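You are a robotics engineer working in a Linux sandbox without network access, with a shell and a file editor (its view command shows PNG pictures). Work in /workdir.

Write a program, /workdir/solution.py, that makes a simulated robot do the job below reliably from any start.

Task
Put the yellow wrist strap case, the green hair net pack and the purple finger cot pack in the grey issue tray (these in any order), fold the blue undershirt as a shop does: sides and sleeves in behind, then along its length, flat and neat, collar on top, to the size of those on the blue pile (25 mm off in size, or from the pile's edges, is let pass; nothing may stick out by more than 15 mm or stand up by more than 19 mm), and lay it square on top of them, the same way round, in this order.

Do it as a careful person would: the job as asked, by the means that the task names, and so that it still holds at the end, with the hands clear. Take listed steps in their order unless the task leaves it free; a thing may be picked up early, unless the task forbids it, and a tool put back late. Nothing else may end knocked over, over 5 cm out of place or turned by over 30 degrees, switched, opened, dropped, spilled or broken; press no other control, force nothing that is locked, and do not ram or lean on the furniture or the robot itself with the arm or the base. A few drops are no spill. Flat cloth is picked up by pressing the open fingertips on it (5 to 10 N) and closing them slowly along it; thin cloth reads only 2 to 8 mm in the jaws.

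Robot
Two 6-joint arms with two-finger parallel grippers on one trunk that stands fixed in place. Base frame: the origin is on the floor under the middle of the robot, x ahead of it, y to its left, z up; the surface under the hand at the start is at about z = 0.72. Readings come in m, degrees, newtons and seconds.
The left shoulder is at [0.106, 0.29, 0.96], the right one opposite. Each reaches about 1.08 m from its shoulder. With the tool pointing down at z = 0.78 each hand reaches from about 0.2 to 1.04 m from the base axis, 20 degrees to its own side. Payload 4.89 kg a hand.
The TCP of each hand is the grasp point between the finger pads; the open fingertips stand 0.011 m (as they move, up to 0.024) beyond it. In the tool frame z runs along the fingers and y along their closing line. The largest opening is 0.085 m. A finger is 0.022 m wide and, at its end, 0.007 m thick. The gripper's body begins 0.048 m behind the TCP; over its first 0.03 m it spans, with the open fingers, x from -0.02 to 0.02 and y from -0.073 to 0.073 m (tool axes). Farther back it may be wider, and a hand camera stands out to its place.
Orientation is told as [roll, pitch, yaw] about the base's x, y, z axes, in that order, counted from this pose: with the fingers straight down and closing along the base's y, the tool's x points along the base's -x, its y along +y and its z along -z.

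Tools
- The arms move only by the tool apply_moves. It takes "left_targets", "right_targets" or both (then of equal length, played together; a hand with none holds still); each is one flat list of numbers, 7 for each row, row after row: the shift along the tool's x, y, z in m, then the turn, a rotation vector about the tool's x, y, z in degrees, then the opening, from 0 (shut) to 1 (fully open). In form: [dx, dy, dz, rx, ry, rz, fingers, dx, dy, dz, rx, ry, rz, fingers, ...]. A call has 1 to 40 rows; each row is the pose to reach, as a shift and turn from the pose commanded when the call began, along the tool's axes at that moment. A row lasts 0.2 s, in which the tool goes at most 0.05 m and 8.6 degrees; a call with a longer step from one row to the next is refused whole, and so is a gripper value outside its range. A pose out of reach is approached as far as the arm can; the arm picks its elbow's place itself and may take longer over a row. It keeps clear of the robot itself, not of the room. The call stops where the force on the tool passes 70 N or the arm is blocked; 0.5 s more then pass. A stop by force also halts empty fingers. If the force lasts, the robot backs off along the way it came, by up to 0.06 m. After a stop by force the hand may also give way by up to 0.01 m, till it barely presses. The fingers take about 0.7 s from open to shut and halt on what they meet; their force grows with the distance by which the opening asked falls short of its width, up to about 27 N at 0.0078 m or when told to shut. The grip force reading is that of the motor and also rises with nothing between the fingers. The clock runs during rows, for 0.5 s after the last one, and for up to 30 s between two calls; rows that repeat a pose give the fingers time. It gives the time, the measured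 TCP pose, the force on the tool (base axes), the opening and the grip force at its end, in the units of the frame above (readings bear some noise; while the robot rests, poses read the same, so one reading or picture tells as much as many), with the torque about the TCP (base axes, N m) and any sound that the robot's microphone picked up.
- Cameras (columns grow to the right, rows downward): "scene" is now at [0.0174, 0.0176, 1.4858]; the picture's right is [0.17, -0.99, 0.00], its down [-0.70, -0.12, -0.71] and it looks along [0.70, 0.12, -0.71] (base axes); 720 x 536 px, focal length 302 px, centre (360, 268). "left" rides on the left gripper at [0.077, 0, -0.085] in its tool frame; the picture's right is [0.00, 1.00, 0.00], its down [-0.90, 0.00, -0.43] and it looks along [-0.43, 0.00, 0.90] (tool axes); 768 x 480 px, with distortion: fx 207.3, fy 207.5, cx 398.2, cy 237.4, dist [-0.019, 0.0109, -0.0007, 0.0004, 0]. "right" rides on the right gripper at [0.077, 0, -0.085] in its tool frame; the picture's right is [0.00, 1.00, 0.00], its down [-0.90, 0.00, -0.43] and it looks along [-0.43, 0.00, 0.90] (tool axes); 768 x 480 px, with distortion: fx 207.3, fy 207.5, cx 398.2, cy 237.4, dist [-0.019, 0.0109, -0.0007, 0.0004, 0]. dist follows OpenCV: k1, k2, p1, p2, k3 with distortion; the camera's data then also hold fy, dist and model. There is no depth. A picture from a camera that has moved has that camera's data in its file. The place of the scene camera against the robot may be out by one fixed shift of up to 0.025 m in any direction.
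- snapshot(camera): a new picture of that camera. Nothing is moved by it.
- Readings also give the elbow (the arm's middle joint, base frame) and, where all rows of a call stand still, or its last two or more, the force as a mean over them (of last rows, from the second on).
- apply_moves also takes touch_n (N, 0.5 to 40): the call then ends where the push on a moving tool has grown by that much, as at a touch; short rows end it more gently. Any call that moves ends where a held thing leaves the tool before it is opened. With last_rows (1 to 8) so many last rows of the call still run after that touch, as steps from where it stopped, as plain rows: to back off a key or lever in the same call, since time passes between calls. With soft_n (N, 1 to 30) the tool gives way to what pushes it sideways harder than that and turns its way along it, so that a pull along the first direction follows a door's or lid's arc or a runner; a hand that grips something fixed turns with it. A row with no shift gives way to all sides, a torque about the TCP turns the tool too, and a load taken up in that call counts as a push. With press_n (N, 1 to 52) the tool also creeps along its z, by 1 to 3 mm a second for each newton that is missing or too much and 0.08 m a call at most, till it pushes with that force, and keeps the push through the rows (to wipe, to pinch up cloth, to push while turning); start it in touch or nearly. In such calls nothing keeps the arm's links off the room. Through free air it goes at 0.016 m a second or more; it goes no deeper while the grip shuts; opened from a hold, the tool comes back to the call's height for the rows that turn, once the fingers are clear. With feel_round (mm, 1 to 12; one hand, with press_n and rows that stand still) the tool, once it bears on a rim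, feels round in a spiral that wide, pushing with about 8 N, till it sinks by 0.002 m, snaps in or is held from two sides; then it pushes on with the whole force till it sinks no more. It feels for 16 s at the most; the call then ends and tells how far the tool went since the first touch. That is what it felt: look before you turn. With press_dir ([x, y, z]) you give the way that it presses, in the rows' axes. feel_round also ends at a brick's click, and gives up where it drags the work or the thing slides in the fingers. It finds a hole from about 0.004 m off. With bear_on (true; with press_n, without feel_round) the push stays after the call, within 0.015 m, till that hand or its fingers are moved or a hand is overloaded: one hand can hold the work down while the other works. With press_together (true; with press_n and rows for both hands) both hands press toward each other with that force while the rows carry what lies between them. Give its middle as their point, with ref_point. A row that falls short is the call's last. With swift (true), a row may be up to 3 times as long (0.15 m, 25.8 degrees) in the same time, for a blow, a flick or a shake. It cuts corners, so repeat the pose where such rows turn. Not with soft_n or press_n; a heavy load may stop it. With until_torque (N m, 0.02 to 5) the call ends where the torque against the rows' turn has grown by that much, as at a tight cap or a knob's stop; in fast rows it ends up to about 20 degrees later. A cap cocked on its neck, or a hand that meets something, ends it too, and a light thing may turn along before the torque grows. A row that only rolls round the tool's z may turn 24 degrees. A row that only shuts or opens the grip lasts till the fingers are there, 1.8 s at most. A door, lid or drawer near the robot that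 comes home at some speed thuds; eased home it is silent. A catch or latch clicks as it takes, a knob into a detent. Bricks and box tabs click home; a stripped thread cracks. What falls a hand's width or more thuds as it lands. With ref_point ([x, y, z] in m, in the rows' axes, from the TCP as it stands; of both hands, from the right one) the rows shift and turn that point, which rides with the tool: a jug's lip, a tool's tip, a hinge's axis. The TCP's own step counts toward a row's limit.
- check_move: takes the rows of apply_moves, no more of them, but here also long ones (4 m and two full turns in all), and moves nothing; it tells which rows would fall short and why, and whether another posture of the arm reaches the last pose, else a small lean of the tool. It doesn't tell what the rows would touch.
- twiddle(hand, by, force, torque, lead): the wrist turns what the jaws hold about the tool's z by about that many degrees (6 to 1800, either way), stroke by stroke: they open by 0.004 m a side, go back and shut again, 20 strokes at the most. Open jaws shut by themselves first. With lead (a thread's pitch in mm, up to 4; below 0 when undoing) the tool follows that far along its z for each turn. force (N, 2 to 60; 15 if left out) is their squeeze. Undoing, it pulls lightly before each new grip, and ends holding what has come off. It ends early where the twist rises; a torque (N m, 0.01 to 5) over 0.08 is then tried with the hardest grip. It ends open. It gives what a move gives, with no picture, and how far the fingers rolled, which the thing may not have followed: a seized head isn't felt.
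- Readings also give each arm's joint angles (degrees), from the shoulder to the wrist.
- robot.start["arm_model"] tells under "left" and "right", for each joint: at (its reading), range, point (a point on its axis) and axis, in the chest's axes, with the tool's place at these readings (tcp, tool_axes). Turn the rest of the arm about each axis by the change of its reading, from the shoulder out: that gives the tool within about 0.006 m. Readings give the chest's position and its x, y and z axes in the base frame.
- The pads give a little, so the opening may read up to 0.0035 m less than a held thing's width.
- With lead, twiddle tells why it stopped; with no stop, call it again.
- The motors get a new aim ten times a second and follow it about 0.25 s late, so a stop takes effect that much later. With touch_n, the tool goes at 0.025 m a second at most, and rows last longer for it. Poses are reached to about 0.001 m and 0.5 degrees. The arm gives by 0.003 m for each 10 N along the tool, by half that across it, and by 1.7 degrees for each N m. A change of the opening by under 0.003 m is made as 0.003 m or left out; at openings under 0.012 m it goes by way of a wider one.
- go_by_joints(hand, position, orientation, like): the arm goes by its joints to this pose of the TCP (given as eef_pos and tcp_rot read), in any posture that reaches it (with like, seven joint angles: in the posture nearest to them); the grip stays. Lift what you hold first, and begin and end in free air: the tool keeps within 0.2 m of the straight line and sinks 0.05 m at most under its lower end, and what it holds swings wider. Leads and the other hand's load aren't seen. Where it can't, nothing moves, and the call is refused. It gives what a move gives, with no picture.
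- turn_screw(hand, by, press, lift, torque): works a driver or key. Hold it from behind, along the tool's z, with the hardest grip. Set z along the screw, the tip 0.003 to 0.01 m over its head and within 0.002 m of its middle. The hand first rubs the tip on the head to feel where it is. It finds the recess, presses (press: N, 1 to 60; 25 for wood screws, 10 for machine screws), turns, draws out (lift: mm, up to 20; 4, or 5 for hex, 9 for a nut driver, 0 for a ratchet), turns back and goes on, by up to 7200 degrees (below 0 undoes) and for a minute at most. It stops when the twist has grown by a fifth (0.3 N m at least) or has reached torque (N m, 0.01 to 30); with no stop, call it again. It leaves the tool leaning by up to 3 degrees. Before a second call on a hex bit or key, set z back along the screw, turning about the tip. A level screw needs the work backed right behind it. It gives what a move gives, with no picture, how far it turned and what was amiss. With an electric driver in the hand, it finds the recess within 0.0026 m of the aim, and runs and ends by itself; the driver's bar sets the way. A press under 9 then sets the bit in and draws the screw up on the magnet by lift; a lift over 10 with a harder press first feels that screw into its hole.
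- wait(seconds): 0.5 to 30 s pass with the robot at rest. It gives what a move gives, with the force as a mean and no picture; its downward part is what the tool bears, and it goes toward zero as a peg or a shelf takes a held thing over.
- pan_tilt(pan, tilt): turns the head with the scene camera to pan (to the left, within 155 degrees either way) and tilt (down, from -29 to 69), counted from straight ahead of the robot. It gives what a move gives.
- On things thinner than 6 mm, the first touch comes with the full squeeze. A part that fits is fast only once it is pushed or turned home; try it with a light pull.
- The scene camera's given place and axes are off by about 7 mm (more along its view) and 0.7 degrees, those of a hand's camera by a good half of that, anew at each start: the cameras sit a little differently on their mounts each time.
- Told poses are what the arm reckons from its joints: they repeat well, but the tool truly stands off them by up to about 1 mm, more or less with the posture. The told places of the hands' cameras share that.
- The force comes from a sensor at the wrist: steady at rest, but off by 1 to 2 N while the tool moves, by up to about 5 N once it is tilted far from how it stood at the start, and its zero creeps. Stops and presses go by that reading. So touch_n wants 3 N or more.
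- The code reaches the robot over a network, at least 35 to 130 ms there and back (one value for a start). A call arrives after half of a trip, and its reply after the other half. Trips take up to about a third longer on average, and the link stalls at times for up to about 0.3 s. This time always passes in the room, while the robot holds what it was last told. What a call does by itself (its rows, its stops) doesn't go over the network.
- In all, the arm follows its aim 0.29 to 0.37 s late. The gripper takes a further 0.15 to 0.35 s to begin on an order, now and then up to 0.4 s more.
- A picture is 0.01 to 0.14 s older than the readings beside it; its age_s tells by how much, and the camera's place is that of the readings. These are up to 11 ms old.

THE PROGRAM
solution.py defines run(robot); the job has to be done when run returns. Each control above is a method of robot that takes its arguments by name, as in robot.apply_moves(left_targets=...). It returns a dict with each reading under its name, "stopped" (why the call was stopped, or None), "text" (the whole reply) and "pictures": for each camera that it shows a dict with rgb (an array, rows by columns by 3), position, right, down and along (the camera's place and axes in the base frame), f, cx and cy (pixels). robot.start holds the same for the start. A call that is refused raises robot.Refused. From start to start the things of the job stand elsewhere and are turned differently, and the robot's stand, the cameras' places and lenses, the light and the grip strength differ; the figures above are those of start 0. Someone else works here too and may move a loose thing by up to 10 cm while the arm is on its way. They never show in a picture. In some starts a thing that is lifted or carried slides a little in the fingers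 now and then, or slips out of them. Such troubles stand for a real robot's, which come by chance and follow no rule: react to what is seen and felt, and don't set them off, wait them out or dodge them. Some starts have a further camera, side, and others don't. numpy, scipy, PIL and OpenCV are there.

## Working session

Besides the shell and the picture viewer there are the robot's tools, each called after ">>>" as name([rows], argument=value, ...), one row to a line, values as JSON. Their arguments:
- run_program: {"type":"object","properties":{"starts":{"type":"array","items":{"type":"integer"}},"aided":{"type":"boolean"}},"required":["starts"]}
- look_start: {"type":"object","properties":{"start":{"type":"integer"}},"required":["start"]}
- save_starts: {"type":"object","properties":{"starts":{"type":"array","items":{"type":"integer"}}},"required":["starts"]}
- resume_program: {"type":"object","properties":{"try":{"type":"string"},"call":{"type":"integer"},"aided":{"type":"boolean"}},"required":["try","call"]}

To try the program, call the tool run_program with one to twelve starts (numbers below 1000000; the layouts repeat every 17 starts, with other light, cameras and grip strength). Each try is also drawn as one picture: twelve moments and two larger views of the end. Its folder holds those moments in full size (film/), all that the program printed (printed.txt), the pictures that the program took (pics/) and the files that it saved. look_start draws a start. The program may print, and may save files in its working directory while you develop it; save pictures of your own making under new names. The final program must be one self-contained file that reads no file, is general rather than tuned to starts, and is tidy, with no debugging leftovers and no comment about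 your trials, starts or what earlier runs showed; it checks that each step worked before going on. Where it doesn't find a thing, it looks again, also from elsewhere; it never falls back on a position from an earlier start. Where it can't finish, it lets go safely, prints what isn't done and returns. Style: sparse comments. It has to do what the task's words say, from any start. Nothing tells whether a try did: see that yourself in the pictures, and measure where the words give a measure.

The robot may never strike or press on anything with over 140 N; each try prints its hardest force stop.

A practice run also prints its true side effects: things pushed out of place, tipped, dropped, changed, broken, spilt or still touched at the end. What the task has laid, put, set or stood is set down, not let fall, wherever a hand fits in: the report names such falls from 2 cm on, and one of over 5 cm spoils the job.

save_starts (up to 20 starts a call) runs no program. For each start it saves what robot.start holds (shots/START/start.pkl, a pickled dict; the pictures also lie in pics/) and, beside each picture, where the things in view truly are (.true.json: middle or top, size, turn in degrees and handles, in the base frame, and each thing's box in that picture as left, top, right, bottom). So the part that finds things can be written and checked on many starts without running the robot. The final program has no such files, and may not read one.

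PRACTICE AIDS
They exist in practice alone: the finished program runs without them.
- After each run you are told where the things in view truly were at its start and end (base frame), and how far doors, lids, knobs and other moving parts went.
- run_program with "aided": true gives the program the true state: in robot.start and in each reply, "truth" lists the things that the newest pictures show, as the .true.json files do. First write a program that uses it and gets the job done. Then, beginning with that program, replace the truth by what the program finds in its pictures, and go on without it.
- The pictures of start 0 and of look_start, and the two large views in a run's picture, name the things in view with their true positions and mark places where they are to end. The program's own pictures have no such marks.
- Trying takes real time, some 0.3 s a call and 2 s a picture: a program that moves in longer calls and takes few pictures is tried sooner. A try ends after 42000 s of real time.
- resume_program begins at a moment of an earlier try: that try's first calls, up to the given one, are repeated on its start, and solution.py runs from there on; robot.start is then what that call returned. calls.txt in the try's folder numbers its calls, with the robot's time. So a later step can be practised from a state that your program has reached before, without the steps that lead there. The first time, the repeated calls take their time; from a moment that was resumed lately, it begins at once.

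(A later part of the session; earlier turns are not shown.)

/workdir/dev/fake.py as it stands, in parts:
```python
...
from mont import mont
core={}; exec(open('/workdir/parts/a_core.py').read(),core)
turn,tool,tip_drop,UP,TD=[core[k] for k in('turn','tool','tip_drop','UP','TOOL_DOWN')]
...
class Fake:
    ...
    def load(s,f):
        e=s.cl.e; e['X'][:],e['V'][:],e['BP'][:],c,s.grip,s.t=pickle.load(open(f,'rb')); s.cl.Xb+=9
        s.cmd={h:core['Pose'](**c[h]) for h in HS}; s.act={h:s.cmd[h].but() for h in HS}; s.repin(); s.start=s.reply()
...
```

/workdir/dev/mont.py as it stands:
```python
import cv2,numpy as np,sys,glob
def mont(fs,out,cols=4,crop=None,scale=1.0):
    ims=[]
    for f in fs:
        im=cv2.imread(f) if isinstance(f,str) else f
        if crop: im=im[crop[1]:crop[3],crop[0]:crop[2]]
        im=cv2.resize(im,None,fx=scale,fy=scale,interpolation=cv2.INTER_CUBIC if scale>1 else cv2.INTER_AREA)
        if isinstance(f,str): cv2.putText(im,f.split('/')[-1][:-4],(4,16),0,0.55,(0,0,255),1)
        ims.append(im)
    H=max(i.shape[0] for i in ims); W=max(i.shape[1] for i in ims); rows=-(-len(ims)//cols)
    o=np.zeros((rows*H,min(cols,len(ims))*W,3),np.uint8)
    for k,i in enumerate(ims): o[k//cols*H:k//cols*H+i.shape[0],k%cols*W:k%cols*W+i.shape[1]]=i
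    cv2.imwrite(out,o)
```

View /workdir/v/a.png

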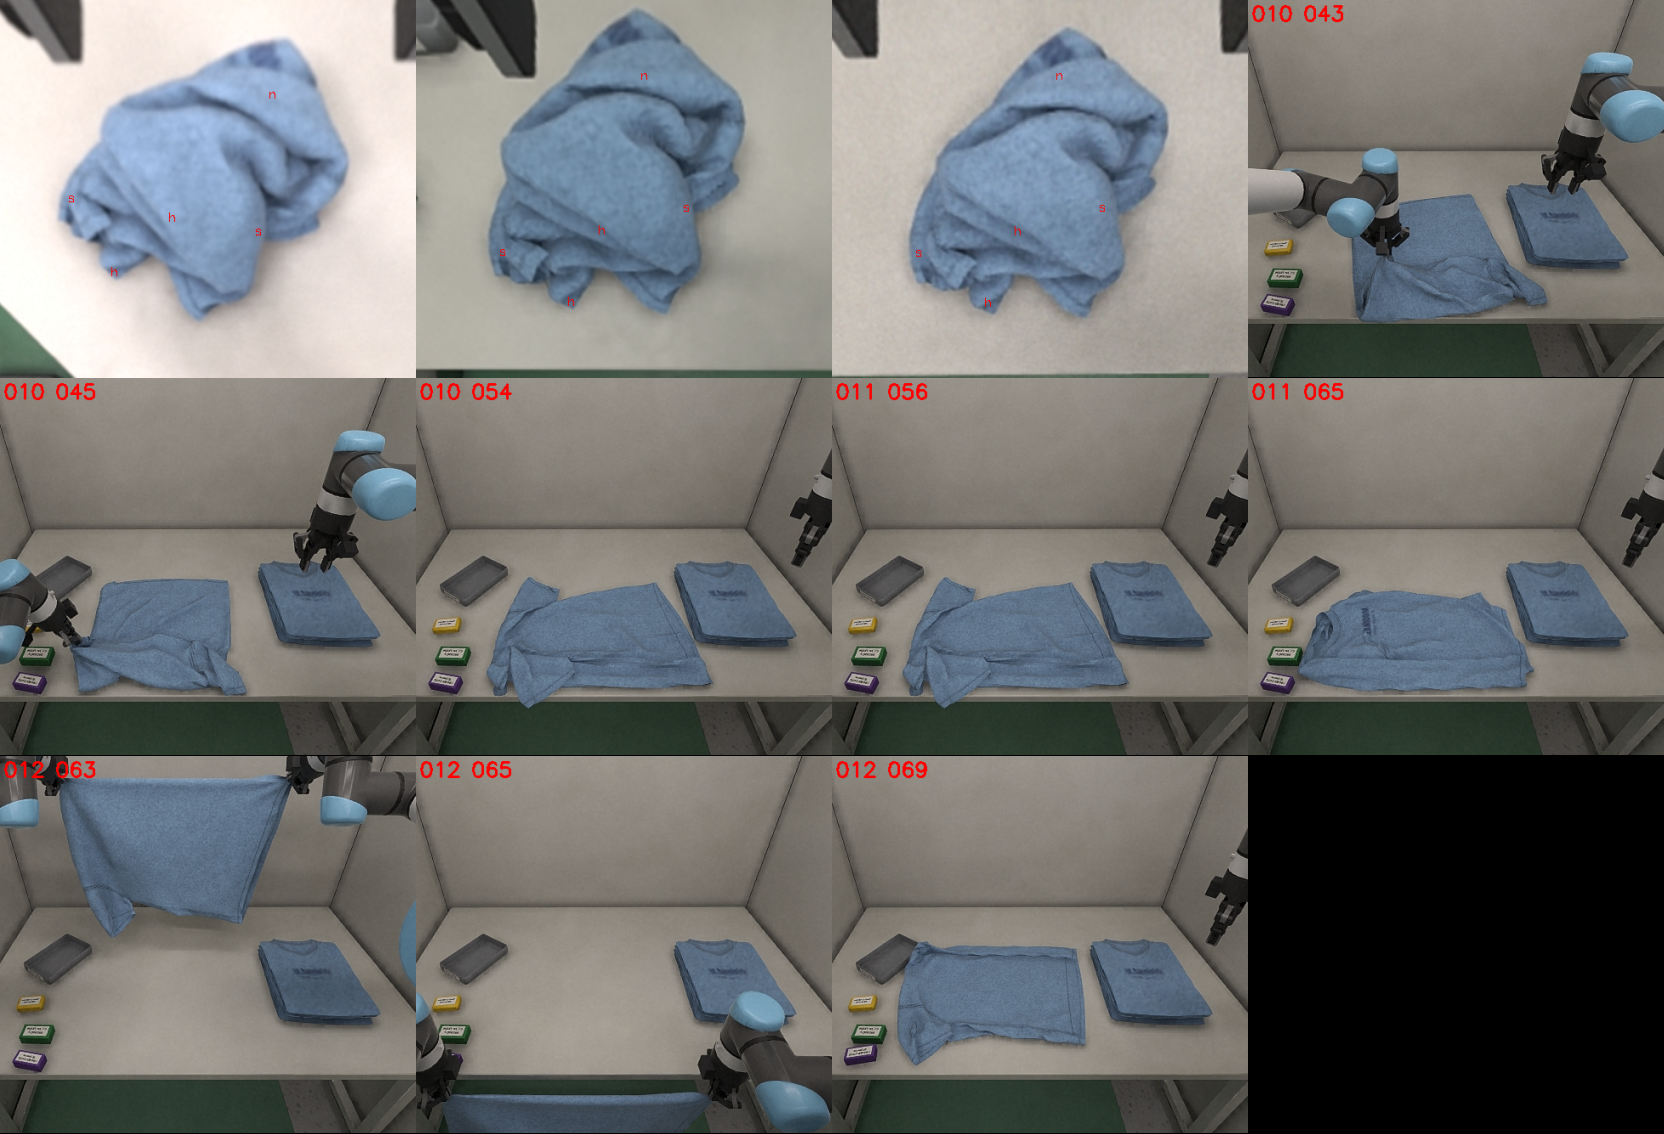

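```bash
cd /workdir/dev && python -c "
from mont import *
import pickle,json
ims=[]
for s in range(17):
    im=cv2.imread(f'/workdir/shots/{s}/pics/000_scene.png'); cv2.putText(im,str(s),(5,50),0,1.6,(0,0,255),3); ims.append(im)
    st=pickle.load(open(f'/workdir/shots/{s}/start.pkl','rb')); p=st['pictures']
    T={t['name']:t for c in p for t in json.load(open(f'/workdir/shots/{s}/pics/000_{c}.true.json'))['things']}
    print(s,list(p),p['scene']['f'],round(p['left']['f']),st['head pan, tilt'],st['chest position'],[(k[:4],(v.get('centre') or v['top'])[:2],v.get('yaw')) for k,v in sorted(T.items())])
mont(ims,'/workdir/v/a.png',5,scale=0.45); print(st.keys(), p['left'].keys())"
```

```text
0 ['scene', 'right', 'left'] 301.6 207 [9.7, 44.9] [0.0002, 0.0, 0.9601] [('blue', [0.743, -0.088], None), ('gree', [0.752, 0.376], -115.0), ('purp', [0.655, 0.399], -97.0), ('tray', [1.048, 0.251], -70.0), ('yell', [0.855, 0.353], -100.0)]
1 ['scene', 'right', 'left'] 284.9 207 [8.5, 44.2] [0.0002, -0.0001, 0.9601] [('blue', [0.792, -0.047], None), ('gree', [0.679, 0.245], -82.0), ('purp', [0.588, 0.374], 77.0), ('tray', [0.953, 0.36], -101.0), ('yell', [0.779, 0.34], -68.0)]
2 ['scene', 'right', 'left'] 303.3 207 [2.3, 43.6] [-0.0001, 0.0, 0.9598] [('blue', [0.804, -0.088], None), ('gree', [0.721, 0.366], -79.0), ('purp', [0.646, 0.31], -74.0), ('tray', [0.928, 0.451], -88.0), ('yell', [0.82, 0.256], -126.0)]
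3 ['scene', 'right', 'left'] 328.4 207 [5.9, 44.2] [-0.0, -0.0001, 0.9599] [('blue', [0.73, -0.16], None), ('gree', [0.646, 0.394], -94.0), ('purp', [0.603, 0.244], -105.0), ('tray', [0.996, 0.285], -124.0), ('yell', [0.798, 0.237], -63.0)]
4 ['scene', 'right', 'left'] 356.0 207 [15.0, 47.3] [0.0, 0.0001, 0.96] [('blue', [0.69, -0.026], None), ('gree', [0.568, 0.374], -91.0), ('purp', [0.488, 0.367], 80.0), ('tray', [0.888, 0.401], -123.0), ('yell', [0.678, 0.432], -84.0)]
5 ['scene', 'right', 'left'] 363.5 207 [7.1, 48.0] [-0.0001, 0.0001, 0.9599] [('blue', [0.655, 0.014], None), ('gree', [0.649, 0.282], -124.0), ('purp', [0.504, 0.321], -98.0), ('tray', [0.896, 0.268], -85.0), ('yell', [0.743, 0.415], -63.0)]
6 ['scene', 'right', 'left'] 282.4 207 [8.9, 46.6] [-0.0, -0.0001, 0.96] [('blue', [0.717, -0.009], None), ('gree', [0.532, 0.321], -115.0), ('purp', [0.511, 0.431], 132.0), ('tray', [0.913, 0.414], -63.0), ('yell', [0.672, 0.305], -88.0)]
7 ['scene', 'right', 'left'] 362.1 207 [4.4, 45.8] [0.0001, 0.0001, 0.96] [('blue', [0.732, -0.147], None), ('gree', [0.648, 0.294], -87.0), ('purp', [0.656, 0.42], -103.0), ('tray', [0.879, 0.271], -91.0), ('yell', [0.718, 0.284], -87.0)]
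8 ['scene', 'right', 'left'] 351.8 207 [17.3, 39.0] [0.0, -0.0001, 0.96] [('blue', [0.774, -0.074], None), ('gree', [0.543, 0.3], -89.0), ('purp', [0.606, 0.347], -81.0), ('tray', [0.895, 0.359], -63.0), ('yell', [0.714, 0.339], -96.0)]
9 ['scene', 'right', 'left'] 276.1 207 [11.1, 46.9] [0.0001, -0.0001, 0.9599] [('blue', [0.772, -0.112], None), ('gree', [0.685, 0.383], 86.0), ('purp', [0.594, 0.346], -98.0), ('tray', [0.9, 0.335], -62.0), ('yell', [0.703, 0.246], -116.0)]
10 ['scene', 'right', 'left'] 280.1 207 [19.8, 45.8] [-0.0001, -0.0001, 0.96] [('blue', [0.734, 0.025], None), ('gree', [0.585, 0.375], -88.0), ('purp', [0.505, 0.423], -119.0), ('tray', [0.902, 0.41], -55.0), ('yell', [0.671, 0.344], -71.0)]
11 ['scene', 'right', 'left'] 315.7 207 [17.1, 37.2] [0.0, 0.0001, 0.96] [('blue', [0.734, 0.01], None), ('gree', [0.63, 0.433], -50.0), ('purp', [0.541, 0.42], -71.0), ('tray', [0.951, 0.354], -81.0), ('yell', [0.625, 0.293], -65.0)]
12 ['scene', 'right', 'left'] 274.0 207 [0.3, 47.1] [-0.0001, 0.0001, 0.96] [('blue', [0.706, -0.133], None), ('gree', [0.697, 0.378], -113.0), ('purp', [0.566, 0.371], -94.0), ('tray', [0.882, 0.333], -93.0), ('yell', [0.635, 0.245], -89.0)]
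13 ['scene', 'right', 'left'] 372.7 207 [-32.0, 47.0] [-0.0001, -0.0001, 0.96] [('blue', [0.475, -0.542], None), ('gree', [0.679, -0.187], -146.0), ('purp', [0.574, -0.171], -135.0), ('tray', [0.813, -0.438], -100.0), ('yell', [0.739, -0.262], -128.0)]
14 ['scene', 'right', 'left'] 283.6 207 [-30.0, 44.4] [-0.0001, 0.0, 0.9602] [('blue', [0.524, -0.62], None), ('gree', [0.821, -0.199], -113.0), ('purp', [0.699, -0.178], -17.0), ('tray', [0.899, -0.427], -134.0), ('yell', [0.68, -0.305], -93.0)]
15 ['scene', 'right', 'left'] 279.8 207 [9.4, 46.4] [0.0001, 0.0, 0.9602] [('blue', [0.755, -0.012], None), ('gree', [0.598, 0.462], -67.0), ('grey', [0.873, 0.376], -58.0), ('purp', [0.52, 0.413], -98.0), ('tray', [0.873, 0.376], -58.0), ('yell', [0.69, 0.404], -72.0)]
16 ['scene', 'right', 'left'] 292.6 207 [17.8, 45.6] [0.0, -0.0001, 0.9599] [('blue', [0.753, 0.071], None), ('gree', [0.561, 0.348], -64.0), ('purp', [0.597, 0.506], -28.0), ('tray', [0.838, 0.361], -88.0), ('yell', [0.709, 0.5], -106.0)]
dict_keys(['stopped', 'text', 'time_s', 'left_eef_pos', 'left_tcp_rot', 'left_wrist_force', 'left_moment', 'left_gripper_width', 'left_finger_force', 'left_joint angles', 'left_elbow', 'right_eef_pos', 'right_tcp_rot', 'right_wrist_force', 'right_moment', 'right_gripper_width', 'right_finger_force', 'right_joint angles', 'right_elbow', 'chest position', 'chest axes', 'head pan, tilt', 'pictures', 'arm_model']) dict_keys(['position', 'right', 'down', 'along', 'f', 'cx', 'cy', 'fy', 'dist', 'model', 'age_s', 'rgb'])
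```

View /workdir/v/a.png

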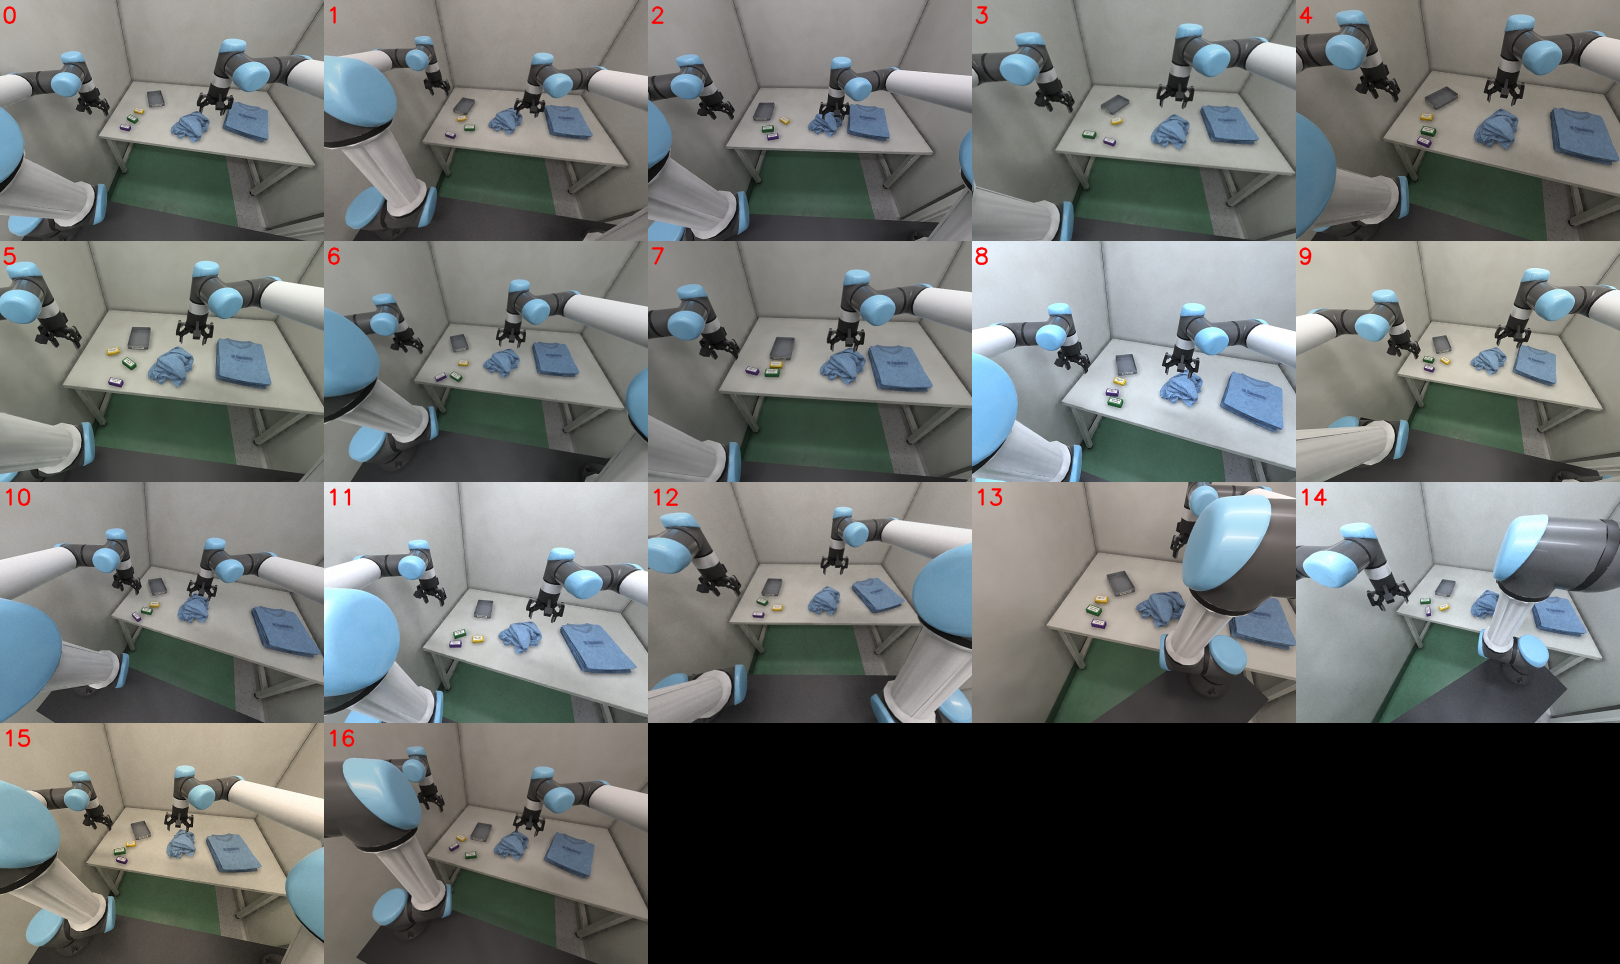

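```bash
cd /workdir/dev && python -c "
from mont import *
import pickle
for s in (0,4,7,13,14):
    st=pickle.load(open(f'/workdir/shots/{s}/start.pkl','rb')); print(s,[(st[h+'_eef_pos'],st[h+'_tcp_rot'],st[h+'_joint angles']) for h in('left','right')])
mont([f'/workdir/shots/{s}/pics/000_{h}.png' for s in (7,8,13) for h in('left','right')],'/workdir/v/a.png',2,scale=0.95)"
```

```text
0 [([0.4995, 0.4338, 1.0139], [0.0, 0.0, 0.1], [-19.6, -7.2, 0.0, 115.9, 108.7, 90.0, -19.5]), ([0.5429, -0.1386, 1.0646], [0.0, -0.1, -0.1], [16.4, 7.8, 0.0, 93.2, 101.1, 90.0, 16.4])]
4 [([0.4492, 0.4653, 1.0673], [0.0, -0.1, 0.0], [-26.7, -16.4, 0.0, 115.0, 98.7, 90.0, -26.6]), ([0.5606, 0.0041, 1.0565], [0.1, -0.1, -0.1], [28.5, 21.3, 0.0, 77.2, 98.5, 89.9, 28.6])]
7 [([0.5068, 0.4235, 0.9968], [0.0, 0.0, 0.0], [-17.9, -5.2, 0.0, 116.8, 111.6, 90.0, -17.9]), ([0.5538, -0.0886, 1.0327], [0.0, -0.1, 0.0], [20.9, 13.6, 0.0, 91.0, 104.6, 90.0, 20.9])]
13 [([0.3165, 0.4021, 1.0104], [0.0, -0.1, 0.0], [-27.4, -39.7, 0.0, 134.7, 95.2, 90.0, -27.4]), ([0.4711, -0.5952, 1.0914], [0.0, 0.0, 0.0], [-40.5, -8.5, 0.0, 105.3, 96.8, 90.0, -40.5])]
14 [([0.4737, -0.0112, 1.0993], [0.0, 0.0, 0.0], [33.2, 12.5, 0.0, 82.5, 94.9, 90.0, 33.2]), ([0.4598, -0.6464, 1.0144], [0.0, 0.0, 0.0], [-46.5, -4.3, 0.0, 113.2, 109.0, 90.0, -46.5])]
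```

View /workdir/v/a.png

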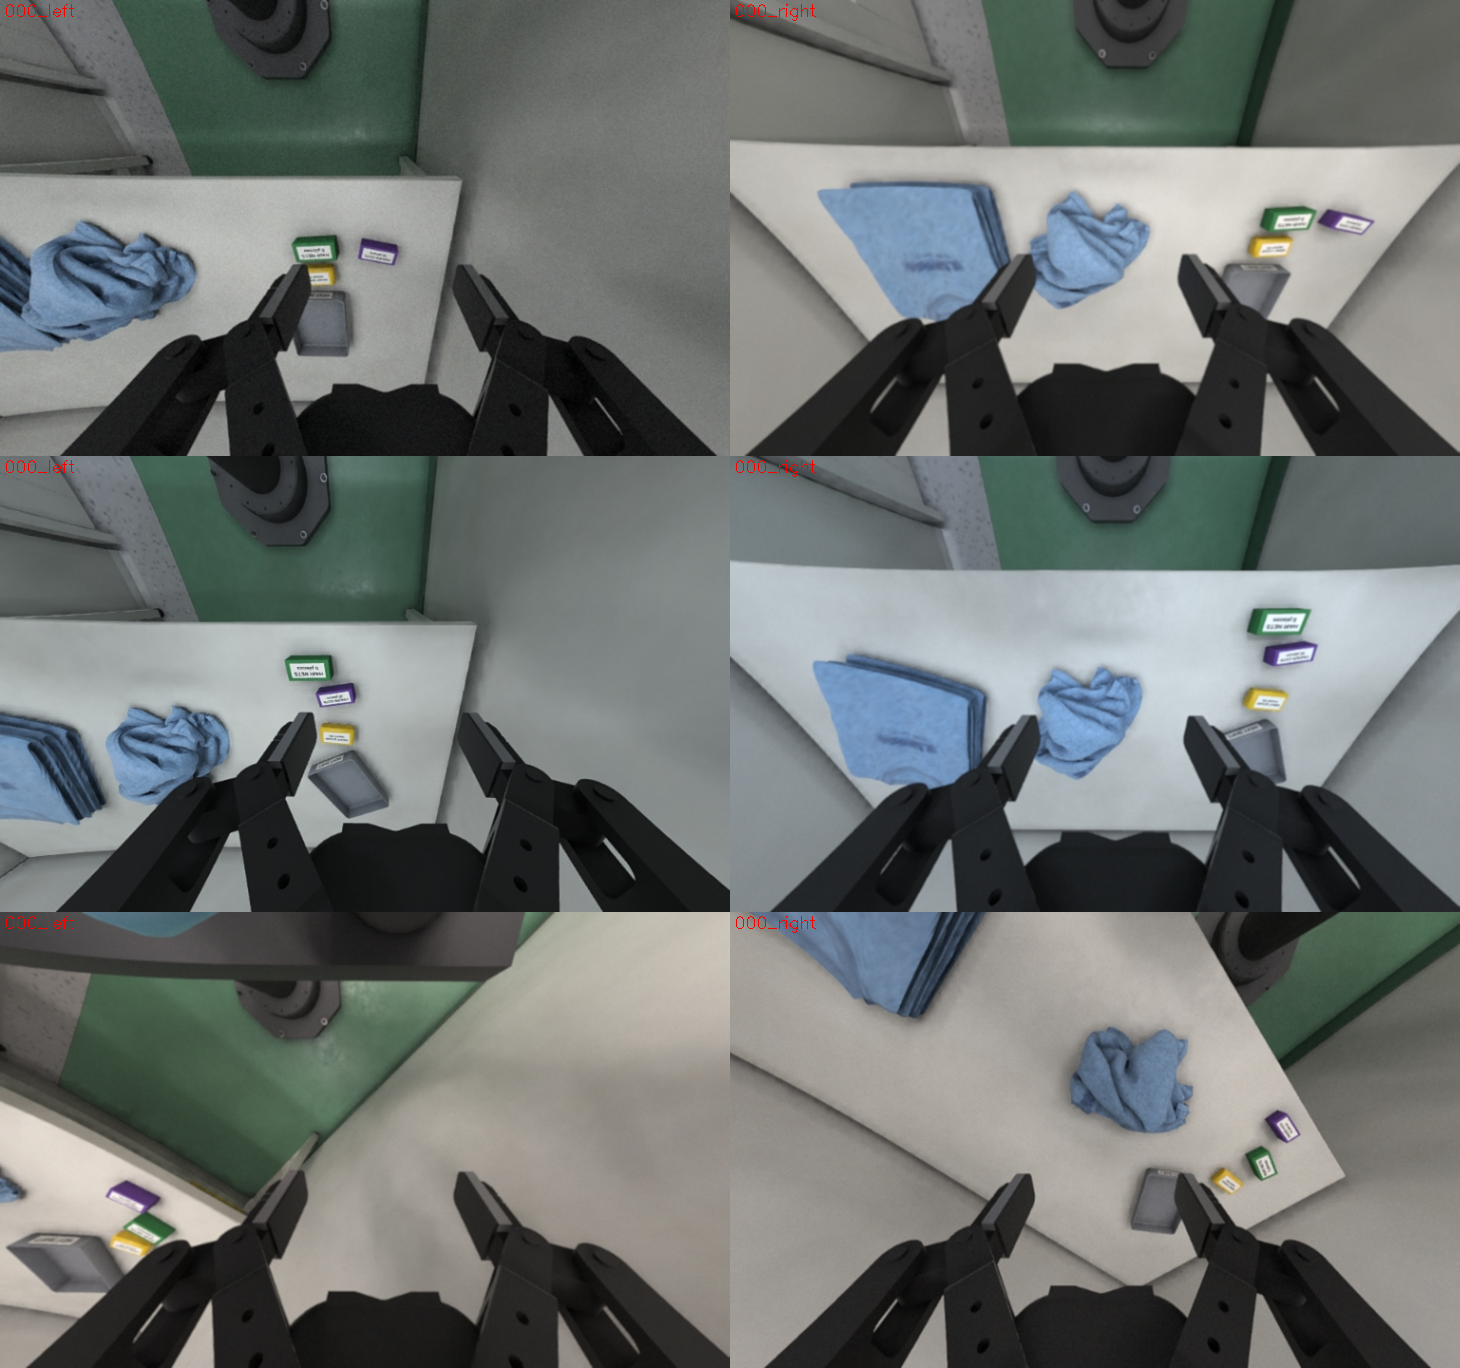

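```bash
cd /workdir && cp parts/a_core.py dev/core_old.py && python - <<'E'
import pickle
st=pickle.load(open('/workdir/shots/0/start.pkl','rb'))
for h in ('left','right'):
    m=st['arm_model'][h]; print({k:(v if k!='joints' else [j['range'] for j in v]) for k,v in m.items()})
E
sed -i "s#/workdir/parts/a_core.py#/workdir/dev/core_old.py#" dev/fake.py; cat runs/012_start4/printed.txt | tail -5; cat dev/pr.py | head -40
```

```text
{'at': [-19.59, -7.15, 0.0, 115.85, 108.73, 89.98, -19.5], 'range': [[-170.0, 170.0], [-95.0, 112.0], [0.0, 0.0], [2.0, 164.0], [-66.0, 273.0], [-170.0, 170.0], [-175.0, 175.0]], 'point': [[0.06, 0.42, 0.0], [0.1063, 0.29, 0.0], [0.1063, 0.29, 0.0], [0.0125, 0.3957, 0.4217], [0.3623, 0.5202, 0.296], [0.4049, 0.4005, 0.296], [0.4991, 0.434, 0.1961]], 'axis': [[0.0, 0.0, -1.0], [-0.3354, 0.9421, 0.0], [0.0, 0.0, 0.0], [-0.3354, 0.9421, 0.0], [0.3354, -0.9421, 0.0], [0.9421, 0.3354, 0.0005], [-0.0006, 0.0002, 1.0]], 'slides': [False, False, False, False, False, False, False], 'tcp': [0.4992, 0.434, 0.054], 'tool_axes': [[-1.0, -0.0017, -0.0006], [-0.0017, 1.0, -0.0002], [0.0006, -0.0002, -1.0]]}
{'at': [16.37, 7.79, 0.0, 93.18, 101.05, 89.98, 16.41], 'range': [[-170.0, 170.0], [-95.0, 112.0], [0.0, 0.0], [2.0, 164.0], [-66.0, 273.0], [-170.0, 170.0], [-175.0, 175.0]], 'point': [[0.06, -0.42, 0.0], [0.0211, -0.2876, 0.0], [0.0211, -0.2876, 0.0], [0.1133, -0.397, 0.4211], [0.4825, -0.2886, 0.3465], [0.4467, -0.1667, 0.3465], [0.5428, -0.1385, 0.2466]], 'axis': [[0.0, 0.0, 1.0], [-0.2819, 0.9595, 0.0], [0.0, 0.0, 0.0], [-0.2819, 0.9595, 0.0], [0.2819, -0.9595, 0.0], [-0.9595, -0.2819, -0.0014], [0.0013, 0.0007, -1.0]], 'slides': [False, False, False, False, False, False, False], 'tcp': [0.543, -0.1384, 0.1046], 'tool_axes': [[-1.0, 0.0006, -0.0013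], [0.0006, 1.0, 0.0007], [0.0013, 0.0007, -1.0]]}
wall 10:15:30
from fake import *; import re,collections
globals().update({k:v for k,v in core.items() if not k.startswith('__')})
st=pickle.load(open('../shots/4/start.pkl','rb')); a=Arms(type('R',(),{'start':st}))
o=pickle.load(open('../runs/009_start4/probe.pkl','rb'))
print(collections.Counter(x for _,t in o for x in re.findall(r'\(row \d+: ([^;]*)',t)))
def balls(h,p,ax):
    L=a.links(h,p,ax)
    if L is None: return None
    b,s,e0,e1,k0,k,w,_=L; ex=lambda a,b,d:a+unit(a-b)*d; P=lambda *v:p+ax@v
    segs=[(s,e0,.058),(ex(e0,e1,.03),e1,.06),(e1,k0,.042),(ex(k0,k,.025),k,.042),(ex(k,w,.025),w,.042),(P(0,0,-.267),P(0,0,-.1),.042),(P(0,-.045,-.075),P(0,.045,-.075),.024),(P(0,0,-.05),P(0,0,.01),.015),(P(.04,0,-.12),P(.08,0,-.095),.022)]
    return np.vstack([np.linspace(a,b,12) for a,b,_ in segs]),np.repeat([r for *_,r in segs],12)
first=[];free=[]
for P,t in o:
    m=re.findall(r'\(row (\d+): ([^;]*)',t); k=min([int(r)-1 for r,w in m if 'other arm' in w],default=None); G=[]
    if any('other arm' not in w for r,w in m): continue
    for j in range(21):
        A,B=[balls(h,*P[h][j]) for h in HANDS]
        if A is None or B is None: G.append((9,0,0)); continue
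        d=np.linalg.norm(A[0][:,None]-B[0],axis=2)-A[1][:,None]-B[1]; i=np.unravel_index(d.argmin(),d.shape); G.append((int(d.min()*1000),int(i[0]//12),int(i[1]//12)))
    if k is None: free.append(min(G))
    elif k>0: first.append(G[k]); free.append(min(G[:k]))
print(sorted(first)); print(sorted(free)[:40])
print(a.links('left',a.sent['left'].p,a.sent['left'].axes).round(3),st['left_elbow'])
```

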